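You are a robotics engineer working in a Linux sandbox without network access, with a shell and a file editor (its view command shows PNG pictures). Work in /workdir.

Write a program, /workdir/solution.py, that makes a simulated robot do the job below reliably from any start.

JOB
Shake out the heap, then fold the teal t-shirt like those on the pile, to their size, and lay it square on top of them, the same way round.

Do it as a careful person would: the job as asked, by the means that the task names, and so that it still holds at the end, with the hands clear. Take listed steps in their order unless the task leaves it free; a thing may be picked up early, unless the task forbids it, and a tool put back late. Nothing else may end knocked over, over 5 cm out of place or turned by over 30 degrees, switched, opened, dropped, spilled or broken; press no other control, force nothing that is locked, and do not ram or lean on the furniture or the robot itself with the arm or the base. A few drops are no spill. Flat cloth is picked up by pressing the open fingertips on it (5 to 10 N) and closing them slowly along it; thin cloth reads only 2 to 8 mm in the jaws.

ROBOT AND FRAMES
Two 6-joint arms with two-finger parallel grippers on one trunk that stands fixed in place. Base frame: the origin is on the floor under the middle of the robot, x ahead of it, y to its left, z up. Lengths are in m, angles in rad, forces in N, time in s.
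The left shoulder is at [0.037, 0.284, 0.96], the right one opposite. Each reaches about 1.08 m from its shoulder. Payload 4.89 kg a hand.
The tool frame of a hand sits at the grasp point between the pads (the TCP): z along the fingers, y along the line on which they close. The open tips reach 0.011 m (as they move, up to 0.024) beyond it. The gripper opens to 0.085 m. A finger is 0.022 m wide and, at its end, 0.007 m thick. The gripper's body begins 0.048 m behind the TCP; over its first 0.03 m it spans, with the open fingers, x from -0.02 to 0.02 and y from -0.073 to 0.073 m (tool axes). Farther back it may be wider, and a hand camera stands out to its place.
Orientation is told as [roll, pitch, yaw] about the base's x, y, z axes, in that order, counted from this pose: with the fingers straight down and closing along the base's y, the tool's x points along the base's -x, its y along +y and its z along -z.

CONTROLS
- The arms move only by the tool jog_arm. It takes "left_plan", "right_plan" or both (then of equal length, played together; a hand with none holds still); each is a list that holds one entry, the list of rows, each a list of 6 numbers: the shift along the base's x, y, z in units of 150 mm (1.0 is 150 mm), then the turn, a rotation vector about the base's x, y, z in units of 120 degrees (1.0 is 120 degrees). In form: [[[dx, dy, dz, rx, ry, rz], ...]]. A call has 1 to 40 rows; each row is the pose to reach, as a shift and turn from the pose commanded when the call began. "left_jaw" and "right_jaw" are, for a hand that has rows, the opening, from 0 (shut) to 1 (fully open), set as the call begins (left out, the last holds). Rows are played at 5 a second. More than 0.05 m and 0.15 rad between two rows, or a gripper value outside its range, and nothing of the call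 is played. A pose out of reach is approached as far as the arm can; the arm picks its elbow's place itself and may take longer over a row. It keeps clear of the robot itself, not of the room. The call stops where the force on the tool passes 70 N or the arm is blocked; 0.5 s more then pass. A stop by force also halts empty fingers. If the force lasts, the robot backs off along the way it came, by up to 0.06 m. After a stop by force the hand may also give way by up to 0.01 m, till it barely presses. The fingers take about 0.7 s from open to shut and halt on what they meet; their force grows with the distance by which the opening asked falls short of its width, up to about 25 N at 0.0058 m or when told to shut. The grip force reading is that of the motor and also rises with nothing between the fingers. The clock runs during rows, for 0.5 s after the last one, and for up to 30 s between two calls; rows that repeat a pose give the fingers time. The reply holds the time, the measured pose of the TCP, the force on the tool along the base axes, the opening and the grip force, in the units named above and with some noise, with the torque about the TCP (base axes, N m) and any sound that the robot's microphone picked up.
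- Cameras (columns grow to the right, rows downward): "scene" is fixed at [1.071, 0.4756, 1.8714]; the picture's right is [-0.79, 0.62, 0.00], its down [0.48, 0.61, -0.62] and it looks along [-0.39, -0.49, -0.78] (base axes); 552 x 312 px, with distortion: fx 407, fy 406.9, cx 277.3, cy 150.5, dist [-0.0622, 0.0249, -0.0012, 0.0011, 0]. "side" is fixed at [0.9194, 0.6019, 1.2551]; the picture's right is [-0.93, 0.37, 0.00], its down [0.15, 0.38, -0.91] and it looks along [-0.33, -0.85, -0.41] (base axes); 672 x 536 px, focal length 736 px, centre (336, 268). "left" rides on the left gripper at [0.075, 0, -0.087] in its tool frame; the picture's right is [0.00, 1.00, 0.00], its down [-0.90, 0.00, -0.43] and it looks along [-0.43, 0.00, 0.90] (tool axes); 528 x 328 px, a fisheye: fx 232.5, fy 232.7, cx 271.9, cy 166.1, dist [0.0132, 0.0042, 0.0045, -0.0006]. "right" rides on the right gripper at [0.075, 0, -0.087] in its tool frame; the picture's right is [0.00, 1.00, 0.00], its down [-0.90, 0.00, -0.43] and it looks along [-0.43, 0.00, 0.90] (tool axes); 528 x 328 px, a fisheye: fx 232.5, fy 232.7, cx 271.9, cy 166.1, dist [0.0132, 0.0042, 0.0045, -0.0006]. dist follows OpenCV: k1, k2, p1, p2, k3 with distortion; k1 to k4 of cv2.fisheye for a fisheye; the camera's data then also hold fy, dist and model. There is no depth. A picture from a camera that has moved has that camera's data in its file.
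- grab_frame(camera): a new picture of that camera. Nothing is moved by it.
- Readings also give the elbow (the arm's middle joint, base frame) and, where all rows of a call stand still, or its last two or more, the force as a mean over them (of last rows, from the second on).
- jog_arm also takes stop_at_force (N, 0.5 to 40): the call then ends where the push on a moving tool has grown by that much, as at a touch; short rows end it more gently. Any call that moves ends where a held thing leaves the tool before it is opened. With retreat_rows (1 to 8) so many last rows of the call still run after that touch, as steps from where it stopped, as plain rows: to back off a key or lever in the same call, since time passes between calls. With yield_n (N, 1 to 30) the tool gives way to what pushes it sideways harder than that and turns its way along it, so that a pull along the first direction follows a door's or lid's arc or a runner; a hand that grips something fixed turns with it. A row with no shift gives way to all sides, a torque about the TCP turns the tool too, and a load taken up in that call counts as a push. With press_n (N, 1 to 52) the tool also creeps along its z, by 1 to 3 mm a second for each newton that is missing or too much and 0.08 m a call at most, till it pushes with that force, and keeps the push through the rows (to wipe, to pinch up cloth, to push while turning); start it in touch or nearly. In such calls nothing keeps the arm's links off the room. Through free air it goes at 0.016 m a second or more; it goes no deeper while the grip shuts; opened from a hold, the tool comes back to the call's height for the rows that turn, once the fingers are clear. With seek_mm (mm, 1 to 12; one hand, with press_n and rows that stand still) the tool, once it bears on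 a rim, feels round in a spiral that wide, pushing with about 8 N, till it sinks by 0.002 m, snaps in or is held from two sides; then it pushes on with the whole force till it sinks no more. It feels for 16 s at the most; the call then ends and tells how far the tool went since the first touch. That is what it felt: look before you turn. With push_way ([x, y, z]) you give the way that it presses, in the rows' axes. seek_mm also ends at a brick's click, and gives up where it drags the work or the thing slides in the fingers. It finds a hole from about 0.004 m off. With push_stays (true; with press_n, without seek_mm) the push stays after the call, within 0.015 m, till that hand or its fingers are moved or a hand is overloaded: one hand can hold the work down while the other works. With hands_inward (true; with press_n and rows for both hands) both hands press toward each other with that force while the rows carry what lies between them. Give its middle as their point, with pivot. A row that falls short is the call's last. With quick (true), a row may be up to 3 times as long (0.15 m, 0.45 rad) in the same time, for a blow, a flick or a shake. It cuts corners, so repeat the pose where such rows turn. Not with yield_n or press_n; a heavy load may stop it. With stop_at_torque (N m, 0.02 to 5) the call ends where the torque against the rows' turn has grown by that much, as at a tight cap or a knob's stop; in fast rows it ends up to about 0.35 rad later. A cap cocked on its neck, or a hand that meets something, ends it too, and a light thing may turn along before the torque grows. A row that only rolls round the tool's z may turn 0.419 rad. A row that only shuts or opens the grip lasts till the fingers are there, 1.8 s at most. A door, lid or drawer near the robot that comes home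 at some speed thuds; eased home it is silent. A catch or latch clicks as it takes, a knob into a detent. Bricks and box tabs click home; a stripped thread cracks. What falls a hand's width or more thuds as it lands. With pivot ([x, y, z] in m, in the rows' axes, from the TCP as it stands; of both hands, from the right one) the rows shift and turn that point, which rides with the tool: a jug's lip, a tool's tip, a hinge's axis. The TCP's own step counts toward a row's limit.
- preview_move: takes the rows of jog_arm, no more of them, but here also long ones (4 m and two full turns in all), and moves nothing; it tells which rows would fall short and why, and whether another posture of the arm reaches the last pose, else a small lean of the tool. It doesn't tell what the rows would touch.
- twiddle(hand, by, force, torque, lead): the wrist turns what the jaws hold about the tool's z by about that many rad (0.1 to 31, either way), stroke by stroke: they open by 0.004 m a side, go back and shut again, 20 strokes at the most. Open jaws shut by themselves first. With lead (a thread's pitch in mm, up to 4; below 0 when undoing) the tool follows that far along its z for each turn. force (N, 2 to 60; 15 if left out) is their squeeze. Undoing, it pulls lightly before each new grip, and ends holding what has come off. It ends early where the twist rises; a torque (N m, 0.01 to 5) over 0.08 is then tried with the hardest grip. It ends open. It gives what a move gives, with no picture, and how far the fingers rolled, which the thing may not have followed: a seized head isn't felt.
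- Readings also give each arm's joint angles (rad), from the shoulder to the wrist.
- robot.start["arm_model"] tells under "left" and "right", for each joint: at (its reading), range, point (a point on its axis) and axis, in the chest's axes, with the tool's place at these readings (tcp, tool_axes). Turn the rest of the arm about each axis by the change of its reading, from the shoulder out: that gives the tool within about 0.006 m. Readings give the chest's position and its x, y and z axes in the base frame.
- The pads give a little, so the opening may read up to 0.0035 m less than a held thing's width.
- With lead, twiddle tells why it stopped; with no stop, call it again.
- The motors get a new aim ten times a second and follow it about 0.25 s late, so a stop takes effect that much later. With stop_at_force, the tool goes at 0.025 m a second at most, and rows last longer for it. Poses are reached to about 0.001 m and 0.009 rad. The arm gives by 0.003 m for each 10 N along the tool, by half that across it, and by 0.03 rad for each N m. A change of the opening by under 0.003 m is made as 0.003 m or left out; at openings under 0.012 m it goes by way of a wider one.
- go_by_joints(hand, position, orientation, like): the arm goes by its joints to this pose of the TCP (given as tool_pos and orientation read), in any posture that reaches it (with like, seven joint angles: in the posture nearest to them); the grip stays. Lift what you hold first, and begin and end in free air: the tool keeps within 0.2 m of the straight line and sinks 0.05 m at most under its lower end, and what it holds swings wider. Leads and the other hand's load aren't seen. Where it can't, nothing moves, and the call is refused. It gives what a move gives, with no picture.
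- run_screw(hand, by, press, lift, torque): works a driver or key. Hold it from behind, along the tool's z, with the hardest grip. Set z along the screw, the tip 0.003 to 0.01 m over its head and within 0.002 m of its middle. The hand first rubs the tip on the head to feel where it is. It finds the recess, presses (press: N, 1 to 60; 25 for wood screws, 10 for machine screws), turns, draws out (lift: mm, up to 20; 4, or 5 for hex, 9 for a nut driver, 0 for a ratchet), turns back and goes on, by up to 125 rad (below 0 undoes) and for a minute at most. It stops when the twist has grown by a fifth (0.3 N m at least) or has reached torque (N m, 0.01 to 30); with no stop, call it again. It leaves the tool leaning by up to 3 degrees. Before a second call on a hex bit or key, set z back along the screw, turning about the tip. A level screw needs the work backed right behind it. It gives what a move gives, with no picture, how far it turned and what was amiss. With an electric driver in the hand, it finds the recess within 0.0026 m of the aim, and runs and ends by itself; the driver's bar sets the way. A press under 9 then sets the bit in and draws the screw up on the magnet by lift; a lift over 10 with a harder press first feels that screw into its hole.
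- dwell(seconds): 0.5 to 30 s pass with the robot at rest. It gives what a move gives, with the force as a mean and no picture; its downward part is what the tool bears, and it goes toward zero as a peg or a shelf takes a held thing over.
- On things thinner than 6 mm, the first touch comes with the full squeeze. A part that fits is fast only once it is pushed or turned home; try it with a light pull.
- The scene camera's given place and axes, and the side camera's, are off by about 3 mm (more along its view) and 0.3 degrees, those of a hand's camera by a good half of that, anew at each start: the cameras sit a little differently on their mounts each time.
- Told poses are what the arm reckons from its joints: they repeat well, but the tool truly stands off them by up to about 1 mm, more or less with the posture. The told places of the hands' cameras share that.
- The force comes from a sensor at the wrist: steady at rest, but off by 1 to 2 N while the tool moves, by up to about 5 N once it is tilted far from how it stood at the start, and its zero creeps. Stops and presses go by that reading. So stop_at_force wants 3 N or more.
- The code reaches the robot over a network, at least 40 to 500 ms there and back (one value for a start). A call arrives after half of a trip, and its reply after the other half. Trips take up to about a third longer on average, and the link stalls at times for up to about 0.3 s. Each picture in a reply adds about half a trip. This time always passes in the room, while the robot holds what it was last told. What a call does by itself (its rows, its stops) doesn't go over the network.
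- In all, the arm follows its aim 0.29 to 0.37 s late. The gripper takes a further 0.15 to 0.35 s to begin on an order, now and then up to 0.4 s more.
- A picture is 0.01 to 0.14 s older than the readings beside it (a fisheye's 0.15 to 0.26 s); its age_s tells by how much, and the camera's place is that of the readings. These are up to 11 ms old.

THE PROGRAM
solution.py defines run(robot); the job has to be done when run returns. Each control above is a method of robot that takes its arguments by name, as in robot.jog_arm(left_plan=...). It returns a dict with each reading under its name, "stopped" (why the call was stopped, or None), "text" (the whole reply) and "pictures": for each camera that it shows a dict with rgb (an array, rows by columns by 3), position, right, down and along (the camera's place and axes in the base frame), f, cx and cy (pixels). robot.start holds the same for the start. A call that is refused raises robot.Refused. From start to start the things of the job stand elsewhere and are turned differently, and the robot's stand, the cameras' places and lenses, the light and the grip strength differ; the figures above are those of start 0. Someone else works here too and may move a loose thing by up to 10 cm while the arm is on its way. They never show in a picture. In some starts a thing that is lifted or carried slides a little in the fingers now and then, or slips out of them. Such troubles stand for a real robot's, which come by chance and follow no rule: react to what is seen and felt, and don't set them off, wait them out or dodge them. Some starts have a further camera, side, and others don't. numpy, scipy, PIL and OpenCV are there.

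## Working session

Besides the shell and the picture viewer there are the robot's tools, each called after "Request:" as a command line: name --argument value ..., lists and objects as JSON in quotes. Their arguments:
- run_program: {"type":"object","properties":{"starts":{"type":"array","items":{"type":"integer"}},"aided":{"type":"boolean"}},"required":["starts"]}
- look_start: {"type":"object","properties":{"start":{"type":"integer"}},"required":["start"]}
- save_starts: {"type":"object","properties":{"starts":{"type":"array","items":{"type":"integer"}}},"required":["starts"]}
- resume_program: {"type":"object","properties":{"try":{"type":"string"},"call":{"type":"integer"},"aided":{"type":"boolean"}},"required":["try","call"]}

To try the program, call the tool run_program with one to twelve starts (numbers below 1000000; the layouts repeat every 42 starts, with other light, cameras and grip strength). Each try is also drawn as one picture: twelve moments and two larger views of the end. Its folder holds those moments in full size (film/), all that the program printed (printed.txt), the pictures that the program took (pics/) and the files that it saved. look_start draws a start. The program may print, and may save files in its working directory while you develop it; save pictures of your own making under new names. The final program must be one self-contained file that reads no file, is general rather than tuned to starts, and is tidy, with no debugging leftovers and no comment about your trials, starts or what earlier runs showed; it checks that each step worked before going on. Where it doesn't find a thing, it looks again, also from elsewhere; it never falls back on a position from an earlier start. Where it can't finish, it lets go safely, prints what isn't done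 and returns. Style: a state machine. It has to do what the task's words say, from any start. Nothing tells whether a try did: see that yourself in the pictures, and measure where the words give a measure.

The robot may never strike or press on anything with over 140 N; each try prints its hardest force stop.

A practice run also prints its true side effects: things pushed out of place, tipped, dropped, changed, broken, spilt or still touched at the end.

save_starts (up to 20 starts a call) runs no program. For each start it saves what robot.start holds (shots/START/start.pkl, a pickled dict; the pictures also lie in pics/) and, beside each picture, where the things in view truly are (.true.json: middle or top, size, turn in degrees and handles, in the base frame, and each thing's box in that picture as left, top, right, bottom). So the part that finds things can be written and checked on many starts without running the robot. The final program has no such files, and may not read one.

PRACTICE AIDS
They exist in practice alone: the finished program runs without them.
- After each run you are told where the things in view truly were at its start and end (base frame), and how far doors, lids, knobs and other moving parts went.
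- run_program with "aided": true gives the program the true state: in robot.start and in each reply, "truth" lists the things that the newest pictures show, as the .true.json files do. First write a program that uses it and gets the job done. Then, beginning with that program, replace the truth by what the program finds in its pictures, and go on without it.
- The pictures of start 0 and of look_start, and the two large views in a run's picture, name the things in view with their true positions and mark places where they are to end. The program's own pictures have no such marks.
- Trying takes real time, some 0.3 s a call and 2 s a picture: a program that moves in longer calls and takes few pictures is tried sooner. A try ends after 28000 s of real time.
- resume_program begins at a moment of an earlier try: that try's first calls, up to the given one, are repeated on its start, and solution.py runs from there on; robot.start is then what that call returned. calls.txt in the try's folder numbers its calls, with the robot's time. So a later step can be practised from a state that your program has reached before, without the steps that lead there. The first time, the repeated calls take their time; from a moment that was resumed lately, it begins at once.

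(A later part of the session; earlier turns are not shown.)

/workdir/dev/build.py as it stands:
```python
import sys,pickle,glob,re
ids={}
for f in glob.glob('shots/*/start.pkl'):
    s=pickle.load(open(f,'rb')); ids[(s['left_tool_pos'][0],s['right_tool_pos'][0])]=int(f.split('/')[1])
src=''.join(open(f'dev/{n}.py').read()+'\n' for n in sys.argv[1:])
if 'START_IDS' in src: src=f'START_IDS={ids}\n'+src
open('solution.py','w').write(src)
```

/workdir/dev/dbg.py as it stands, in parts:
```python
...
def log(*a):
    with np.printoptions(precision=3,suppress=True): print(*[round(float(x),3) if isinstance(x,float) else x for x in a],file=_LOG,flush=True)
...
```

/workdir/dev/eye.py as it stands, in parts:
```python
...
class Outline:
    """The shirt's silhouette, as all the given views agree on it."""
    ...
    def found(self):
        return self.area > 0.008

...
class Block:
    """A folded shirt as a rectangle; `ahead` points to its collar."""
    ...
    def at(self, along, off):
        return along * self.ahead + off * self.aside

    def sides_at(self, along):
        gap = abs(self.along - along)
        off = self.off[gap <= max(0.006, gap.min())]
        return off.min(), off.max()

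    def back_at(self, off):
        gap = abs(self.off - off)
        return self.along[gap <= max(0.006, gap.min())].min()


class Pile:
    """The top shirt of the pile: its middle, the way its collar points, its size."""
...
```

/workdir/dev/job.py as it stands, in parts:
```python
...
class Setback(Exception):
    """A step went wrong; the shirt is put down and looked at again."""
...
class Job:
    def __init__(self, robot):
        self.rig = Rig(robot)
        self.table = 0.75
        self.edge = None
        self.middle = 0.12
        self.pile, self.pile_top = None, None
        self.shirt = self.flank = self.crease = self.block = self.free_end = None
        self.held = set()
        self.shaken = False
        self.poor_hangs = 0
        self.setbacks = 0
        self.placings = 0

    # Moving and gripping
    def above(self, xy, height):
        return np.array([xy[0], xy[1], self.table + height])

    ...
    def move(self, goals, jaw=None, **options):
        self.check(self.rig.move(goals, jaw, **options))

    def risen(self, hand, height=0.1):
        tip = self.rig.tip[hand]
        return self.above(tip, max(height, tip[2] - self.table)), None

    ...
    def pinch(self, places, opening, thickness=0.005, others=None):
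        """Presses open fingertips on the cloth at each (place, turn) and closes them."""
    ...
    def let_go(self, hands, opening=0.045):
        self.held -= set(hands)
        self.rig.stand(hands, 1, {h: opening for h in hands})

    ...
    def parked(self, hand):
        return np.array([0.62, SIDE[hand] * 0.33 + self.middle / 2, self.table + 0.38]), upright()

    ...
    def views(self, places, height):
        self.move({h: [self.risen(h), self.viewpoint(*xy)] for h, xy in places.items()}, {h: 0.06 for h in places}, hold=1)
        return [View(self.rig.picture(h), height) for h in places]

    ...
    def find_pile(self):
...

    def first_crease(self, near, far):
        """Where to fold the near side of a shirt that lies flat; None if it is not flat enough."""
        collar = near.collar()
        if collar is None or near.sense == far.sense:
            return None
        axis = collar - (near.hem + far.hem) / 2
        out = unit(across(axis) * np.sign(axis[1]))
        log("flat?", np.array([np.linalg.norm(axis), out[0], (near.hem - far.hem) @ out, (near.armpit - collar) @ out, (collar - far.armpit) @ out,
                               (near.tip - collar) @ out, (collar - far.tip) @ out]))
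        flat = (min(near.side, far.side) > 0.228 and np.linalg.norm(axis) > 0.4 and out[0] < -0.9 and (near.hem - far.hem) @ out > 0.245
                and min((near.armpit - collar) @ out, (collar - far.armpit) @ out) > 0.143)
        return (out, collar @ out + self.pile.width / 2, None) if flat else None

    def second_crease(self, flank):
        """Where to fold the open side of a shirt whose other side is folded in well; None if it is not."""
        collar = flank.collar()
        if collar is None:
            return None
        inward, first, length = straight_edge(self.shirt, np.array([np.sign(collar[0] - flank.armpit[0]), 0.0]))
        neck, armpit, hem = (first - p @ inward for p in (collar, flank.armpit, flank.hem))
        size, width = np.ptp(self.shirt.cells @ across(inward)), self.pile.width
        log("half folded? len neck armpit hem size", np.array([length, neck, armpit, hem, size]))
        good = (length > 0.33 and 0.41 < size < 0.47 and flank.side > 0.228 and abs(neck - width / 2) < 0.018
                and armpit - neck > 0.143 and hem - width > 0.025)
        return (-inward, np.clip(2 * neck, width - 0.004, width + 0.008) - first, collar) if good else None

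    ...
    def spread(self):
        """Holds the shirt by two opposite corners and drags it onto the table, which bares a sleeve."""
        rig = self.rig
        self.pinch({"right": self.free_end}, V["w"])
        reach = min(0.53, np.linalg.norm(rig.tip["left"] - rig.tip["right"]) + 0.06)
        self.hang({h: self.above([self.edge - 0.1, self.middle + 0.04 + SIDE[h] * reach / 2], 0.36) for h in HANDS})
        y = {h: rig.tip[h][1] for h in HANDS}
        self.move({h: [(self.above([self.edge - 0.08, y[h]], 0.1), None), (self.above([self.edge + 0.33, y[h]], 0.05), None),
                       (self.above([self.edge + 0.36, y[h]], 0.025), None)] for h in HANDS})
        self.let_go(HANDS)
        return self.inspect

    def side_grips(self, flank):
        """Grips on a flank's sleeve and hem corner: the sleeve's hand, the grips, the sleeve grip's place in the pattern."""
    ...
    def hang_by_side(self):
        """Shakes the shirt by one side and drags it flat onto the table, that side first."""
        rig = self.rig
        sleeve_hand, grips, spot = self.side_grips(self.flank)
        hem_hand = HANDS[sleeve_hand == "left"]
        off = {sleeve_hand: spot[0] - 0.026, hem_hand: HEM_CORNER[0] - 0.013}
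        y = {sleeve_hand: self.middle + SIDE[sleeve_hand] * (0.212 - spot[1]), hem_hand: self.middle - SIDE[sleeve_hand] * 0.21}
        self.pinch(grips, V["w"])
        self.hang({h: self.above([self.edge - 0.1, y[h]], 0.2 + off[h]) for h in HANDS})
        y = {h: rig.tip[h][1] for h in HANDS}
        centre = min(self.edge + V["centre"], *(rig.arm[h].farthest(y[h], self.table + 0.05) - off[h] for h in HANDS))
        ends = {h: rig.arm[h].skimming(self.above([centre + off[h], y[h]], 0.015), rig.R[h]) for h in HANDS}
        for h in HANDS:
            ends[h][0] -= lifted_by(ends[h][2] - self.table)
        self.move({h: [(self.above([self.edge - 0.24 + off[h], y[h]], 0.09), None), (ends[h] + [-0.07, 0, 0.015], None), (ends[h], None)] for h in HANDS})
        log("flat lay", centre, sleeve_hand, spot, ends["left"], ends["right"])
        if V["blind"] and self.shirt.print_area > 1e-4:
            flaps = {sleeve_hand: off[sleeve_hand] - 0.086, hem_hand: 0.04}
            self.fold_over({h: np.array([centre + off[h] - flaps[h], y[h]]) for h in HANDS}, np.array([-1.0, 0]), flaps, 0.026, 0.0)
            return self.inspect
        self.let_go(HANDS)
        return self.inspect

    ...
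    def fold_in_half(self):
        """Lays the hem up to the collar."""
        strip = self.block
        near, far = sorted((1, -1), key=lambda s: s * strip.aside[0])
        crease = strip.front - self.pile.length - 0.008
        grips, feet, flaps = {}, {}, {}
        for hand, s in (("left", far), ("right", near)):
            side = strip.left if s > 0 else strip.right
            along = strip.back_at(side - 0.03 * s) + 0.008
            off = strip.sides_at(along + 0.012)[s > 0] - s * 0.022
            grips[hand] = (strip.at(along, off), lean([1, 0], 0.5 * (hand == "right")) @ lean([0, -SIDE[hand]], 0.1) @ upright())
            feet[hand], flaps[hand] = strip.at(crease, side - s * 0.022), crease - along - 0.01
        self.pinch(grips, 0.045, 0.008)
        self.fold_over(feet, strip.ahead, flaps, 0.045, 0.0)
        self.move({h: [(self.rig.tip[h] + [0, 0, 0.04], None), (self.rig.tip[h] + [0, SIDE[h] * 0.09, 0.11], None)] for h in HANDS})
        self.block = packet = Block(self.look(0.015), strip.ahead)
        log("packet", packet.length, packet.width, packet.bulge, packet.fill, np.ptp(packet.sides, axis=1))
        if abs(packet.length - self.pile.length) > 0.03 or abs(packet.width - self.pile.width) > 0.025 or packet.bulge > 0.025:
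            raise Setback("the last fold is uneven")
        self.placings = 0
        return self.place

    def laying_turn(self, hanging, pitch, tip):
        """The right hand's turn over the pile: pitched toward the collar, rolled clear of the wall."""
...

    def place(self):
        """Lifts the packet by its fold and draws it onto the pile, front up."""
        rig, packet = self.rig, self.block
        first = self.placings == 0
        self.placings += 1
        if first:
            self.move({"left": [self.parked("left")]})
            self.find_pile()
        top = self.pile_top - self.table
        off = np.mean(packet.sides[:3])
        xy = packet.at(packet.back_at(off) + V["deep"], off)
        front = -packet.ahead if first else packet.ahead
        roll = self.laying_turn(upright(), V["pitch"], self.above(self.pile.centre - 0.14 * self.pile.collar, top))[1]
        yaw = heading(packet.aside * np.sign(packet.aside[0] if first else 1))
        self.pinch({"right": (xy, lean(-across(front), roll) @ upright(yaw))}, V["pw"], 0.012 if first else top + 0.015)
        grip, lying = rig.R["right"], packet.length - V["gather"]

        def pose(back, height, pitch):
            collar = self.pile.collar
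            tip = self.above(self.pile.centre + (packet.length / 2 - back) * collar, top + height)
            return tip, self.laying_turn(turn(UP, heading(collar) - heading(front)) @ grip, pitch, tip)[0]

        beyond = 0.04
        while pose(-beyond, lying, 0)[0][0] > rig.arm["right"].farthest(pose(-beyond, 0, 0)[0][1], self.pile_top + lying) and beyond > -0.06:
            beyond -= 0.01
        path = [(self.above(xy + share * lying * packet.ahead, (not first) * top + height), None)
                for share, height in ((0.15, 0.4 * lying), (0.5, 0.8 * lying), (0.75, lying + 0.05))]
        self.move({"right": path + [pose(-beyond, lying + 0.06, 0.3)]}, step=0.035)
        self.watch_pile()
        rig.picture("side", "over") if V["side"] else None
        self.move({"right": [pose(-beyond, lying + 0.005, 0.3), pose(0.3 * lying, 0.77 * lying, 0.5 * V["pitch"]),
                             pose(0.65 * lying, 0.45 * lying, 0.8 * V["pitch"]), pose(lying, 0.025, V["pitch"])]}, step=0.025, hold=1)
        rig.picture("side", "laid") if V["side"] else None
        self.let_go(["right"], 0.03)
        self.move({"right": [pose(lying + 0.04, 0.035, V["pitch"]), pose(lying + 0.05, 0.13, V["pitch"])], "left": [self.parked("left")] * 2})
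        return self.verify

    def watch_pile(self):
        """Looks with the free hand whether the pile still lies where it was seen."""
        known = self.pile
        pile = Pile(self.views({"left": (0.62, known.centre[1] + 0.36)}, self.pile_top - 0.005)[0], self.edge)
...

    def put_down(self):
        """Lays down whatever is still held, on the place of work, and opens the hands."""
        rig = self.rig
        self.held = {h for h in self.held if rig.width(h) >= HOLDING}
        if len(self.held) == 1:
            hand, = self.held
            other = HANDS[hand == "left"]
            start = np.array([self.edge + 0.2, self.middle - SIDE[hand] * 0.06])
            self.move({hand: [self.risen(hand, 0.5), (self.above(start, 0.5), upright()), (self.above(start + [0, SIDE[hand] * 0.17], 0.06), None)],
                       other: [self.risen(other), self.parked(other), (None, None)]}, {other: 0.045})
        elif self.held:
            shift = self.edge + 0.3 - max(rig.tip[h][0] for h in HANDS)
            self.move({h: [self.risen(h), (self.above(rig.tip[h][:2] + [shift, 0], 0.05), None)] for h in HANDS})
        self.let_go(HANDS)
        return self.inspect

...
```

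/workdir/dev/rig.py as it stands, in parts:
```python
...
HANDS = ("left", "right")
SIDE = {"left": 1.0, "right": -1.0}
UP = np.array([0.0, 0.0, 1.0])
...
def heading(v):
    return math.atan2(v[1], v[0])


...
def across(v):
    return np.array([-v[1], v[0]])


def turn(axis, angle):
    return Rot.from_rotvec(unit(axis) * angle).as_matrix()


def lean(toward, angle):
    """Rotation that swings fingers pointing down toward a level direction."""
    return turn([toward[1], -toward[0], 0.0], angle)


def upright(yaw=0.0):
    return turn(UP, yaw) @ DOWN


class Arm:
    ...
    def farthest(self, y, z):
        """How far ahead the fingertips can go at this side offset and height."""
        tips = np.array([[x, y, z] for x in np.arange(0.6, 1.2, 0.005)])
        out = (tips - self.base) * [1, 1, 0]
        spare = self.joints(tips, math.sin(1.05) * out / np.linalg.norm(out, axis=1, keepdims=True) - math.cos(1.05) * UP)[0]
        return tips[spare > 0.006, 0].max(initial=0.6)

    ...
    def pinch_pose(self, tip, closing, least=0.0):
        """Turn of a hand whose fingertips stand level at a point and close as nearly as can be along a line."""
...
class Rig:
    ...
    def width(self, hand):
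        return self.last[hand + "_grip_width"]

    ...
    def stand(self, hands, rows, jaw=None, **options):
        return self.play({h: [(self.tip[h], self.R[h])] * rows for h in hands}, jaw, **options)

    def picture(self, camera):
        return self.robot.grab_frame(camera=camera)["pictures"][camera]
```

View /workdir/view/t.png

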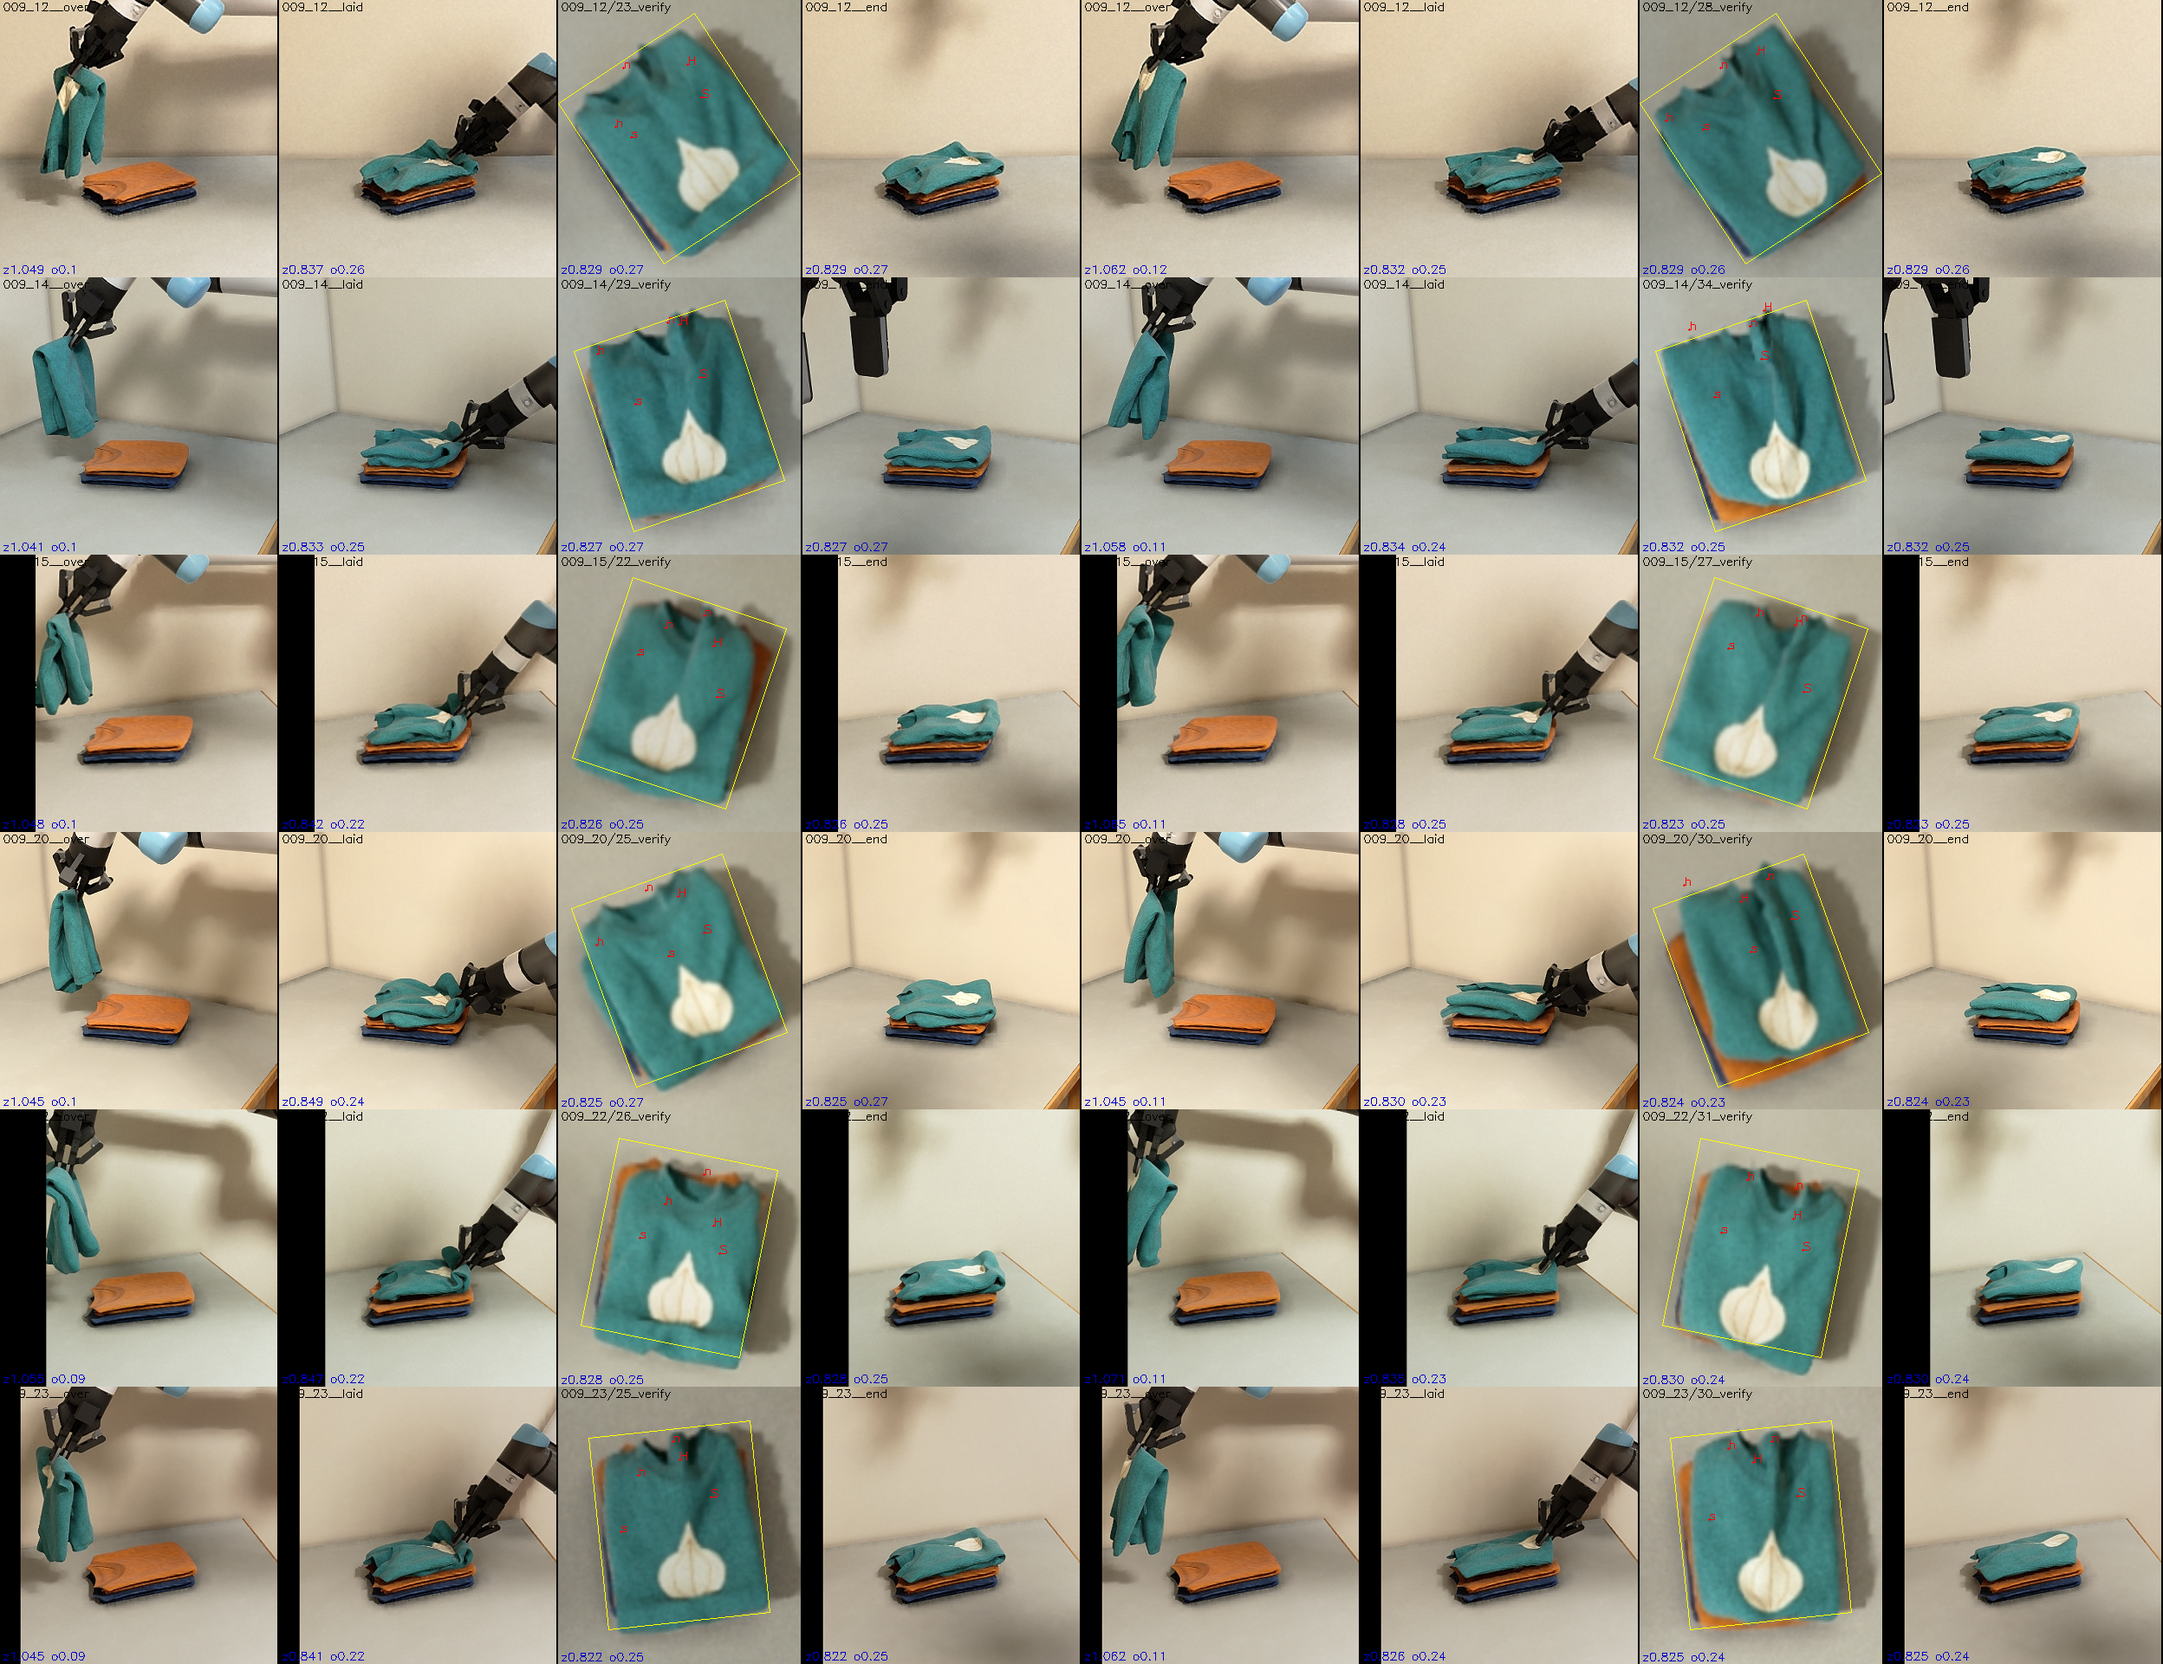

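```bash
cd /workdir; cp dev/job.py dev/job_009.py; python3 - <<'E'
s=open('dev/job.py').read()
def rep(a,b):
    global s
    assert s.count(a)==1,(s.count(a),a); s=s.replace(a,b)
rep('''(out, collar @ out + self.pile.width / 2, None)''','''(out, collar @ out + self.strip_width() / 2, None)''')
rep('''np.ptp(self.shirt.cells @ across(inward)), self.pile.width''','''np.ptp(self.shirt.cells @ across(inward)), self.strip_width()''')
rep('''np.clip(2 * neck, width - 0.004, width + 0.008)''','''np.clip(2 * neck, width - 0.001, width + 0.005)''')
rep('''    def first_crease(self''','''    def strip_width(self):
        """The width to fold to; the packet spreads a little when it is carried and smoothed."""
        return self.pile.width - V["narrow"]

    def first_crease(self''')
a=s.index('        if V["blind"]'); b=s.index('        self.let_go(HANDS)\n        return self.inspect\n\n    def fold_side')
s=s[:a]+s[b:]
rep('''lean([1, 0], 0.5 * (hand == "right")) @ lean([0, -SIDE[hand]], 0.1) @ upright())''','''lean([1, 0], 0.5 * (hand == "right")) @ lean(strip.ahead, V["hemtip"]) @ upright())''')
rep('''        self.pinch(grips, 0.045, 0.008)
''','''        self.pinch(grips, 0.045, 0.008)
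        log("hem grip", self.rig.width("left") * 1000, self.rig.width("right") * 1000)
''')
rep('''0.045, 0.0)
        self.move({h: [(self.rig.tip[h] + [0, 0, 0.04]''','''V["hemdrop"], V["hemswing"])
        self.move({h: [(self.rig.tip[h] + [0, 0, 0.04]''')
a=s.index('    def place(self)'); b=s.index('    def put_down')
s=s[:a]+'''    def place(self):
        """Lifts the packet by its fold and draws it onto the pile, front up."""
        rig, packet = self.rig, self.block
        self.move({"left": [self.parked("left")]})
        self.find_pile()
        top, front = self.pile_top - self.table, -packet.ahead
        off = np.mean(packet.sides[:3])
        xy = packet.at(packet.back_at(off) + V["deep"], off)
        roll = self.laying_turn(upright(), V["pitch"], self.above(self.pile.centre - 0.14 * self.pile.collar, top))[1]
        square = upright(heading(packet.aside * np.sign(packet.aside[0])))
        self.pinch({"right": (xy, lean(packet.ahead, V["tip"]) @ lean(-across(front), V["preroll"] * roll) @ square)}, V["pw"], 0.012)
        lying = packet.length - V["gather"]
        log("fold grip", rig.width("right") * 1000, roll)

        def pose(back, height, pitch):
            collar = self.pile.collar
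            tip = self.above(self.pile.centre + (packet.length / 2 + V["forth"] - back) * collar, top + height)
            hanging = turn(UP, heading(collar) - heading(front)) @ lean(-across(front), V["preroll"] * roll) @ square
            return tip, self.laying_turn(hanging, pitch, tip)[0]

        beyond = V["beyond"]
        while pose(-beyond, lying, 0)[0][0] > rig.arm["right"].farthest(pose(-beyond, 0, 0)[0][1], self.pile_top + lying) and beyond > -0.06:
            beyond -= 0.01
        path = [(self.above(xy + share * lying * packet.ahead, height), None)
                for share, height in ((0.15, 0.4 * lying), (0.5, 0.8 * lying), (0.75, lying + 0.05))]
        self.move({"right": path + [pose(-beyond, lying + 0.06, 0.3)]}, step=0.035)
        self.watch_pile()
        rig.picture("side", "over") if V["side"] else None
        self.move({"right": [pose(-beyond, lying + 0.005, 0.3), pose(0.3 * lying, 0.77 * lying, 0.5 * V["pitch"]),
                             pose(0.65 * lying, 0.45 * lying, 0.8 * V["pitch"]), pose(lying, V["low"], V["pitch"])]}, step=0.025, hold=1)
        rig.picture("side", "laid") if V["side"] else None
        self.let_go(["right"], 0.03)
        self.move({"right": [pose(lying + 0.04, 0.035, V["pitch"]), pose(lying + 0.05, 0.13, V["pitch"])], "left": [self.parked("left")] * 2})
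        self.smoothings = 0
        return self.verify

    def watch_pile(self):
        """Looks with the free hand whether the pile still lies where it was seen."""
        known = self.pile
        pile = Pile(self.views({"left": (0.62, known.centre[1] + 0.36)}, self.pile_top - 0.005)[0], self.edge)
        log("watch", pile.found and (pile.centre - known.centre, pile.length, pile.width, heading(pile.collar) - heading(known.collar)))
        if pile.found and abs(pile.length - known.length) < 0.025 and abs(pile.width - known.width) < 0.025:
            if np.linalg.norm(pile.centre - known.centre) > 0.02 or pile.collar @ known.collar < math.cos(0.12):
                known.centre, known.collar, known.cells = pile.centre, pile.collar, pile.cells

    def stroke(self, xy, shift, opening):
        """Presses shut fingertips on the shirt on the pile, then parts them across it or draws them along."""
        rig, collar = self.rig, self.pile.collar
        tip = self.above(xy, self.pile_top - self.table + 0.016)
        R = rig.arm["right"].pinch_pose(tip, across(collar))[1]
        self.move({"right": [self.risen("right", 0.12), (tip + 0.06 * UP, R), (tip, R)]}, {"right": 0})
        rig.stand(["right"], 3, press_n=V["press"])
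        rig.move({"right": [(rig.tip["right"] + np.r_[shift, 0], None)]}, {"right": opening}, step=0.008, hold=3 * (opening > 0), press_n=V["press"])
        self.move({"right": [(rig.tip["right"] + 0.06 * UP, None)]})

    def smooth(self):
        packet = self.block
        middle = (packet.left + packet.right) / 2
        self.smoothings += 1
        if self.smoothings == 1:
            for back in V["spreads"]:
                self.stroke(packet.at(packet.front - back, np.mean(packet.sides_at(packet.front - back))), (0, 0), V["open"])
        else:
            for off in V["lips"]:
                self.stroke(packet.at(packet.back_at(middle + off) + 0.02, middle + off), -0.016 * packet.ahead, 0)
        return self.verify

    def verify(self):
        pile = self.pile
        shirt = Outline(self.views({"right": (pile.centre[0] - 0.08, max(pile.centre[1], -0.33))}, self.pile_top + 0.012))
        rig = self.rig
        rig.picture("side", "end") if V["side"] else None
        if not shirt.found():
            raise Setback("the shirt is not on the pile")
        axes = np.array([pile.collar, across(pile.collar)])
        spans = np.percentile((shirt.cells - pile.centre) @ axes.T, [0.05, 99.95], axis=0)
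        errors = spans * [[-1], [1]] - np.array([pile.length, pile.width]) / 2
        self.block = packet = Block(shirt, pile.collar)
        log("placed", errors.ravel(), packet.length, packet.width, packet.bulge, packet.fill, heading(packet.ahead) - heading(pile.collar), shirt.print_area)
        return self.smooth if self.smoothings < 2 else None

'''+s[b:]
s=s.replace('self.placings = 0\n        return self.place','return self.place').replace('self.placings = 0','self.smoothings = 0')
open('dev/job.py','w').write(s)
E
cat > dev/main.py <<'E'
X=[-0.12,0,0]; Z=[0,0,0.12]
V=dict(w=0.04,inset=0.006,shake=[X,X],centre=0.25,minflap=0.038,swing=0.5,deep=0.014,pw=0.065,gather=0.025,pitch=0.9,side=True,
       narrow=0.008,hemtip=0.18,hemdrop=0.045,hemswing=0.0,tip=0.0,preroll=1.0,forth=0.007,beyond=0.04,low=0.025,press=4,spreads=(0.045,0.1),open=0.085,lips=(0,))
V['as']=0.014; V['ah']=0.008
PLAN={13:dict(preroll=0.0),16:dict(preroll=0.5),17:dict(preroll=0.0,pitch=0.5),26:dict(preroll=0.5,pitch=0.5),33:dict(preroll=0.0,pitch=0.7),34:dict(preroll=0.5,pitch=0.7),
      24:dict(tip=0.15),25:dict(pitch=1.1,low=0.02),27:dict(beyond=0.1),28:dict(pw=0.055),30:dict(tip=0.15,pw=0.075,deep=0.008),31:dict(deep=0.024,pw=0.06)}
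def run(robot):
    V['side']='side' in robot.start['pictures'] or robot.start['t']>0
    j=Job(robot)
    try:
        i=START_IDS[(robot.start['left_tool_pos'][0],robot.start['right_tool_pos'][0])]
        k=sorted(PLAN).index(i) if i in PLAN else 0
        V.update(hemdrop=[0.045,0.035][k%2],hemswing=[0.0,0.0,0.35,0.35][k%4],lips=[(0,),(0.04,-0.04)][k%2],spreads=[(0.045,0.1),(0.1,0.04),(0.05,)][k%3])
        V.update(PLAN.get(i,{}))
        log(V); j.run()
    except Exception: log(traceback.format_exc())
    log('done',time.time()-_T0)
E
python3 dev/build.py rig dbg eye job main; cat dev/dry4.py | head -60
```

```text
import sys,os,re; sys.path.insert(0,'/workdir/dev'); from mock import *
import cv2
os.makedirs('/tmp/dry',exist_ok=True); os.chdir('/tmp/dry')
src=open('/workdir/solution.py').read()
ns={}; exec(src,ns); L=lambda f:pickle.load(open(glob.glob('/workdir/runs/'+f+'*')[0],'rb'))
def mask(f): return ns['Outline']([ns['View'](L(f),0.745)]).mask
M={'heap':mask('007_start1/snap_001'),'diag':mask('008_start1/snap_009'),'fold1':mask('007_start3/snap_012'),'fold2':mask('007_start3/snap_014')}
G=ns['GRID']; M['half']=M['fold2']&(G[...,1]<0.15)
def poly(P):
    m=np.zeros(G.shape[:2],'u1'); cv2.fillPoly(m,[np.int32([[(y+.66)/.002,(x-.5)/.002] for x,y in P])],1); return m>0
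half=[(0,.014),(.03,.01),(.052,0),(.14,.04),(.247,.098),(.203,.185),(.168,.177),(.15,.43)]
full=half+[(-a,b) for a,b in half[::-1]]
T=lambda xc:poly([(xc+a,0.12-0.215+b) for a,b in full])
M['flat']=T(0.85); M['near']=T(0.715)&(G[...,0]>0.622); M['fold2']=M['near']&(G[...,0]<0.81); M['half']=M['fold2']&(G[...,1]<0.125)
cam0=L('007_start1/snap_001')
u,v=np.meshgrid(np.arange(528.),np.arange(328.)); a=(u-cam0['cx'])/cam0['f']; b=(v-cam0['cy'])/cam0['fy']; r=np.hypot(a,b)+1e-9; t=r.copy()
for _ in range(5): t=r/np.polyval([*cam0['dist'][::-1],1],t*t)
RAY=np.dstack([a/r*np.sin(t),b/r*np.sin(t),np.cos(t)])
class M2(Mock):
    def jog_arm(s,**a):
        r=super().jog_arm(**a)
        for h in ('left','right'):
            s.cur[h+'_contact_force']=[0,0,0]
            if 'press_n' in a and h+'_plan' in a:
                p=s.cur[h+'_tool_pos']; R=Rot.from_euler('xyz',s.cur[h+'_orientation']).as_matrix()@ns['DOWN']
                p[2]=(0.782 if np.linalg.norm(np.array(p[:2])-s.pile[:2])<0.12 else 0.741)-0.024*R[2,2]; s.cur[h+'_contact_force']=[0,0,5]
        return dict(s.cur)
    def grab_frame(s,camera):
        if camera=='side': return dict(pictures={camera:{}})
        fr=sys._getframe(1); names=[]
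        while fr:
            names.append(fr.f_code.co_name)
            if fr.f_code.co_name=='run' and 'state' in fr.f_locals: job=fr.f_locals['self']
            fr=fr.f_back
        if 'inspect' in names: key=['heap','diag','flat','near'][min(3,s.ins//2)]; s.ins+=1
        else: key='fold2' if 'fold_side' in names else 'half' if {'fold_in_half','place'}&set(names) else 'line' if 'string_out' in names else 'end' if 'verify' in names else 'heap'
        R=Rot.from_euler('xyz',s.cur[camera+'_orientation']).as_matrix()@ns['DOWN']; pos=np.array(s.cur[camera+'_tool_pos'])+R@[0.075,0,-0.087]
        ax=R@np.array([[0,1,0],[-0.902,0,-0.431],[-0.431,0,0.902]]).T; d=RAY@ax.T
        def hit(z): return pos[:2]+d[...,:2]*((z-pos[2])/np.minimum(d[...,2],-1e-3))[...,None]
        im=np.full((328,528,3),200,'u1'); P=hit(0.743); im[P[...,0]<0.6]=(150,60,20)
        m=poly([(.84,job.middle),(.76,job.middle+.2),(.81,job.middle+.44),(.88,job.middle+.2)]) if key=='line' else M.get(key)
        if m is not None:
            y=P[...,1] if key in('heap','line') else 0.12+s.flip*(P[...,1]-job.middle)
            im[cv2.remap(m.astype('u1'),((y+.66)/.002).astype('f4'),((P[...,0]-.5)/.002).astype('f4'),0)>0]=(50,140,140)
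        dd=ns['way'](math.radians(s.pile[2])); Q=hit(0.777)-s.pile[:2]; al,of=Q@dd,Q@ns['across'](dd); box=(abs(al)<0.108)&(abs(of)<0.09)
        im[box]=(50,140,140) if key=='end' else (200,100,30); im[box&(abs(np.hypot(al-0.105,of)-0.05)<0.003)]//=2
        return dict(pictures={camera:dict(cam0,rgb=im,position=pos,right=ax[:,0],down=ax[:,1],along=ax[:,2])})
cases=[(0,1,(.825,-.406,20)),(1,-1,(.825,-.406,20)),(2,-1,(.98,-.30,23)),(7,1,(.98,-.34,-9)),(4,-1,(.742,-.305,35)),(9,1,(.82,-.297,-29))]
for start,flip,pile in [cases[int(k)] for k in sys.argv[1:]] or cases:
    ns={}; exec(src,ns); ns['TIME_LIMIT']=300; m=M2(ns,start,None); m.flip=flip; m.pile=np.array(pile,float); m.ins=0
    print('=====',start,flip,pile,flush=True); ns['run'](m); sys.stdout.flush()
    os.system('grep -E "^(STATE|SETBACK)" log.txt | cut -c1-40 | sed "s/STATE //;s/\\.[0-9]*$//" | tr "\\n" ";"; grep -A12 Traceback log.txt; echo')
```

```bash
cd /workdir; python3 - <<'E'
s=open('dev/job.py').read()
a='''        self.move({"right": [self.risen("right", 0.12), (tip + 0.06 * UP, R), (tip, R)]}, {"right": 0})'''
assert a in s
s=s.replace(a,'''        self.move({"right": [self.risen("right", 0.12), (tip + 0.06 * UP, R)]}, {"right": 0}, hold=2)
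        self.move({"right": [(tip, R)]}, step=0.025)''')
open('dev/job.py','w').write(s)
E
python3 dev/build.py rig dbg eye job main; python3 dev/dry4.py 0 3 2>&1 | tail -20 | cut -c1-400
```

```text
===== 0 1 (0.825, -0.406, 20)
call 1 t=0 spare 0.031 wall -0.515 gap 0.150 twist 0.39 [0.7  0.26 1.23] [ 0.7  -0.02  1.23]
survey 0;inspect 20;string_out 23;spread 42;inspect 59;hang_by_side 63;inspect 82;fold_side 87;inspect 99;fold_side 104;fold_in_half 117;place 133;verify 158;smooth 162;verify 177;smooth 180;verify 188;
===== 7 1 (0.98, -0.34, -9)
call 48 t=118 spare 0.071 wall -0.370 gap 0.027 twist 0.83 [0.78 0.24 0.77] [0.63 0.24 0.77]
survey 0;inspect 20;string_out 23;spread 42;inspect 60;hang_by_side 64;inspect 83;fold_side 87;inspect 100;fold_side 104;fold_in_half 118;place 133;verify 160;smooth 164;verify 180;smooth 182;verify 190;
```

Request:
run_program --starts '[13,16,17,24,25,26,27,28,30,31,33,34]' --aided true

```text
start 13: the program ran to its end; ended at 387 s after 155 calls; force stops 0; side effects: none; picture: runs/012_start13/film.png
truly, at the start (base frame, m): teal t-shirt middle [0.778, -0.043, 0.77], its own corners (two of the hem, then the upper outer ends) [[0.849, -0.035, 0.742], [0.794, -0.041, 0.741], [0.742, 0.059, 0.741], [0.838, -0.118, 0.741]], the middle of its top edge [0.691, -0.016, 0.744], 20% lying open
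truly, at the end (base frame, m): teal t-shirt middle [0.907, -0.39, 0.799], its own corners (two of the hem, then the upper outer ends) [[0.962, -0.354, 0.785], [0.953, -0.408, 0.783], [0.981, -0.335, 0.776], [0.989, -0.386, 0.783]], the middle of its top edge [1.006, -0.376, 0.774], 24% lying open

start 16: the program ran to its end; ended at 534 s after 238 calls; force stops 0; side effects: none; picture: runs/012_start16/film.png
truly, at the start (base frame, m): teal t-shirt middle [0.778, -0.042, 0.77], its own corners (two of the hem, then the upper outer ends) [[0.849, -0.034, 0.742], [0.794, -0.041, 0.741], [0.742, 0.059, 0.741], [0.838, -0.118, 0.741]], the middle of its top edge [0.691, -0.016, 0.744], 20% lying open
truly, at the end (base frame, m): teal t-shirt middle [0.834, -0.398, 0.796], its own corners (two of the hem, then the upper outer ends) [[0.902, -0.327, 0.789], [0.93, -0.402, 0.784], [0.871, -0.365, 0.789], [0.883, -0.432, 0.798]], the middle of its top edge [0.943, -0.354, 0.784], 27% lying open

start 17: the program ran to its end; ended at 319 s after 145 calls; force stops 0; side effects: none; picture: runs/012_start17/film.png
truly, at the start (base frame, m): teal t-shirt middle [0.796, -0.017, 0.77], its own corners (two of the hem, then the upper outer ends) [[0.725, -0.025, 0.742], [0.78, -0.019, 0.741], [0.832, -0.119, 0.741], [0.736, 0.058, 0.741]], the middle of its top edge [0.883, -0.044, 0.744], 20% lying open
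truly, at the end (base frame, m): teal t-shirt middle [0.882, -0.413, 0.796], its own corners (two of the hem, then the upper outer ends) [[0.949, -0.31, 0.783], [0.975, -0.421, 0.785], [0.907, -0.348, 0.814], [0.922, -0.448, 0.799]], the middle of its top edge [0.972, -0.36, 0.783], 26% lying open

start 24: the program ran to its end; ended at 236 s after 117 calls; force stops 0; side effects: none; picture: runs/012_start24/film.png
truly, at the start (base frame, m): teal t-shirt middle [0.778, -0.043, 0.77], its own corners (two of the hem, then the upper outer ends) [[0.849, -0.035, 0.742], [0.794, -0.041, 0.741], [0.742, 0.059, 0.741], [0.838, -0.118, 0.741]], the middle of its top edge [0.691, -0.016, 0.744], 20% lying open; folded orange t-shirt middle [0.824, -0.301, 0.771], turned -97.0 degrees; folded blue t-shirt middle [0.834, -0.305, 0.75], turned -100.0 degrees
truly, at the end (base frame, m): teal t-shirt middle [0.802, -0.306, 0.795], its own corners (two of the hem, then the upper outer ends) [[0.881, -0.283, 0.785], [0.893, -0.344, 0.786], [0.825, -0.248, 0.793], [0.839, -0.372, 0.805]], the middle of its top edge [0.917, -0.321, 0.783], 27% lying open

start 25: the program ran to its end; ended at 517 s after 205 calls; force stops 0; side effects: child tee is still touched; picture: runs/012_start25/film.png
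truly, at the start (base frame, m): teal t-shirt middle [0.778, -0.043, 0.77], its own corners (two of the hem, then the upper outer ends) [[0.849, -0.035, 0.742], [0.794, -0.041, 0.741], [0.742, 0.059, 0.741], [0.838, -0.118, 0.741]], the middle of its top edge [0.691, -0.016, 0.744], 20% lying open
truly, at the end (base frame, m): teal t-shirt middle [0.98, -0.352, 0.8], its own corners (two of the hem, then the upper outer ends) [[1.04, -0.256, 0.791], [1.067, -0.342, 0.793], [0.993, -0.29, 0.806], [1.032, -0.388, 0.8]], the middle of its top edge [1.077, -0.318, 0.784], 25% lying open; folded orange t-shirt middle [0.98, -0.351, 0.771], turned -60.0 degrees; folded blue t-shirt middle [0.986, -0.346, 0.75], turned -63.0 degrees
  return _methods._mean(a, axis=axis, dtype=dtype,
  ret = ret.dtype.type(ret / rcount)

start 26: the program ran to its end; ended at 291 s after 132 calls; force stops 0; side effects: none; picture: runs/012_start26/film.png
truly, at the start (base frame, m): teal t-shirt middle [0.796, -0.017, 0.77], its own corners (two of the hem, then the upper outer ends) [[0.725, -0.025, 0.742], [0.78, -0.018, 0.741], [0.832, -0.119, 0.741], [0.736, 0.058, 0.741]], the middle of its top edge [0.883, -0.044, 0.744], 20% lying open; folded orange t-shirt middle [0.825, -0.406, 0.771], turned -70.0 degrees; folded blue t-shirt middle [0.833, -0.397, 0.75], turned -72.0 degrees
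truly, at the end (base frame, m): teal t-shirt middle [0.816, -0.428, 0.797], its own corners (two of the hem, then the upper outer ends) [[0.86, -0.349, 0.798], [0.887, -0.43, 0.787], [0.855, -0.357, 0.807], [0.849, -0.464, 0.795]], the middle of its top edge [0.923, -0.413, 0.791], 27% lying open

start 27: the program ran to its end; ended at 274 s after 130 calls; force stops 0; side effects: none; picture: runs/012_start27/film.png
truly, at the start (base frame, m): teal t-shirt middle [0.778, -0.042, 0.77], its own corners (two of the hem, then the upper outer ends) [[0.849, -0.034, 0.742], [0.794, -0.041, 0.741], [0.742, 0.059, 0.741], [0.838, -0.118, 0.741]], the middle of its top edge [0.691, -0.016, 0.744], 20% lying open; folded orange t-shirt middle [0.828, -0.281, 0.771], turned -79.0 degrees; folded blue t-shirt middle [0.839, -0.269, 0.75], turned -82.0 degrees
truly, at the end (base frame, m): teal t-shirt middle [0.829, -0.286, 0.796], its own corners (two of the hem, then the upper outer ends) [[0.892, -0.25, 0.787], [0.918, -0.324, 0.788], [0.861, -0.235, 0.794], [0.876, -0.308, 0.803]], the middle of its top edge [0.944, -0.277, 0.782], 27% lying open

start 28: the program ran to its end; ended at 451 s after 203 calls; force stops 0; side effects: none; picture: runs/012_start28/film.png
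truly, at the start (base frame, m): teal t-shirt middle [0.796, -0.017, 0.77], its own corners (two of the hem, then the upper outer ends) [[0.725, -0.025, 0.742], [0.78, -0.018, 0.741], [0.832, -0.119, 0.741], [0.736, 0.058, 0.741]], the middle of its top edge [0.883, -0.044, 0.744], 20% lying open
truly, at the end (base frame, m): teal t-shirt middle [0.909, -0.322, 0.795], its own corners (two of the hem, then the upper outer ends) [[0.984, -0.224, 0.792], [1.004, -0.388, 0.794], [0.941, -0.259, 0.805], [0.958, -0.359, 0.797]], the middle of its top edge [1.026, -0.312, 0.79], 28% lying open

start 30: the program ran to its end; ended at 305 s after 137 calls; force stops 0; side effects: none; picture: runs/012_start30/film.png
truly, at the start (base frame, m): teal t-shirt middle [0.796, -0.017, 0.77], its own corners (two of the hem, then the upper outer ends) [[0.725, -0.025, 0.742], [0.78, -0.019, 0.741], [0.832, -0.119, 0.741], [0.736, 0.058, 0.741]], the middle of its top edge [0.883, -0.044, 0.744], 20% lying open
truly, at the end (base frame, m): teal t-shirt middle [1.005, -0.355, 0.796], its own corners (two of the hem, then the upper outer ends) [[1.041, -0.304, 0.783], [1.042, -0.34, 0.783], [1.089, -0.306, 0.779], [1.086, -0.314, 0.771]], the middle of its top edge [1.104, -0.353, 0.777], 27% lying open

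start 31: the program ran to its end; ended at 306 s after 136 calls; force stops 0; side effects: none; picture: runs/012_start31/film.png
truly, at the start (base frame, m): teal t-shirt middle [0.796, -0.017, 0.77], its own corners (two of the hem, then the upper outer ends) [[0.725, -0.025, 0.742], [0.78, -0.019, 0.741], [0.832, -0.119, 0.741], [0.736, 0.058, 0.741]], the middle of its top edge [0.883, -0.044, 0.744], 20% lying open
truly, at the end (base frame, m): teal t-shirt middle [0.867, -0.381, 0.794], its own corners (two of the hem, then the upper outer ends) [[0.961, -0.346, 0.787], [0.942, -0.42, 0.791], [0.898, -0.358, 0.789], [0.898, -0.435, 0.804]], the middle of its top edge [0.984, -0.39, 0.783], 27% lying open

start 33: the program ran to its end; ended at 226 s after 113 calls; force stops 0; side effects: none; picture: runs/012_start33/film.png
truly, at the start (base frame, m): teal t-shirt middle [0.778, -0.042, 0.77], its own corners (two of the hem, then the upper outer ends) [[0.849, -0.034, 0.742], [0.794, -0.041, 0.741], [0.742, 0.059, 0.741], [0.838, -0.118, 0.741]], the middle of its top edge [0.691, -0.016, 0.744], 20% lying open; folded orange t-shirt middle [0.773, -0.426, 0.771], turned -90.0 degrees; folded blue t-shirt middle [0.783, -0.423, 0.75], turned -92.0 degrees
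truly, at the end (base frame, m): teal t-shirt middle [0.749, -0.413, 0.795], its own corners (two of the hem, then the upper outer ends) [[0.836, -0.358, 0.79], [0.811, -0.461, 0.792], [0.796, -0.351, 0.809], [0.771, -0.453, 0.801]], the middle of its top edge [0.865, -0.389, 0.784], 28% lying open

start 34: the program ran to its end; ended at 443 s after 203 calls; force stops 0; side effects: none; picture: runs/012_start34/film.png
truly, at the start (base frame, m): teal t-shirt middle [0.796, -0.017, 0.77], its own corners (two of the hem, then the upper outer ends) [[0.725, -0.025, 0.742], [0.78, -0.018, 0.741], [0.832, -0.119, 0.741], [0.736, 0.058, 0.741]], the middle of its top edge [0.883, -0.044, 0.744], 20% lying open; folded orange t-shirt middle [0.904, -0.412, 0.771], turned -98.0 degrees; folded blue t-shirt middle [0.914, -0.416, 0.75], turned -101.0 degrees
truly, at the end (base frame, m): teal t-shirt middle [0.902, -0.412, 0.795], its own corners (two of the hem, then the upper outer ends) [[1.005, -0.334, 0.784], [0.959, -0.503, 0.789], [0.96, -0.364, 0.801], [0.903, -0.466, 0.804]], the middle of its top edge [1.022, -0.421, 0.771], 30% lying open
```

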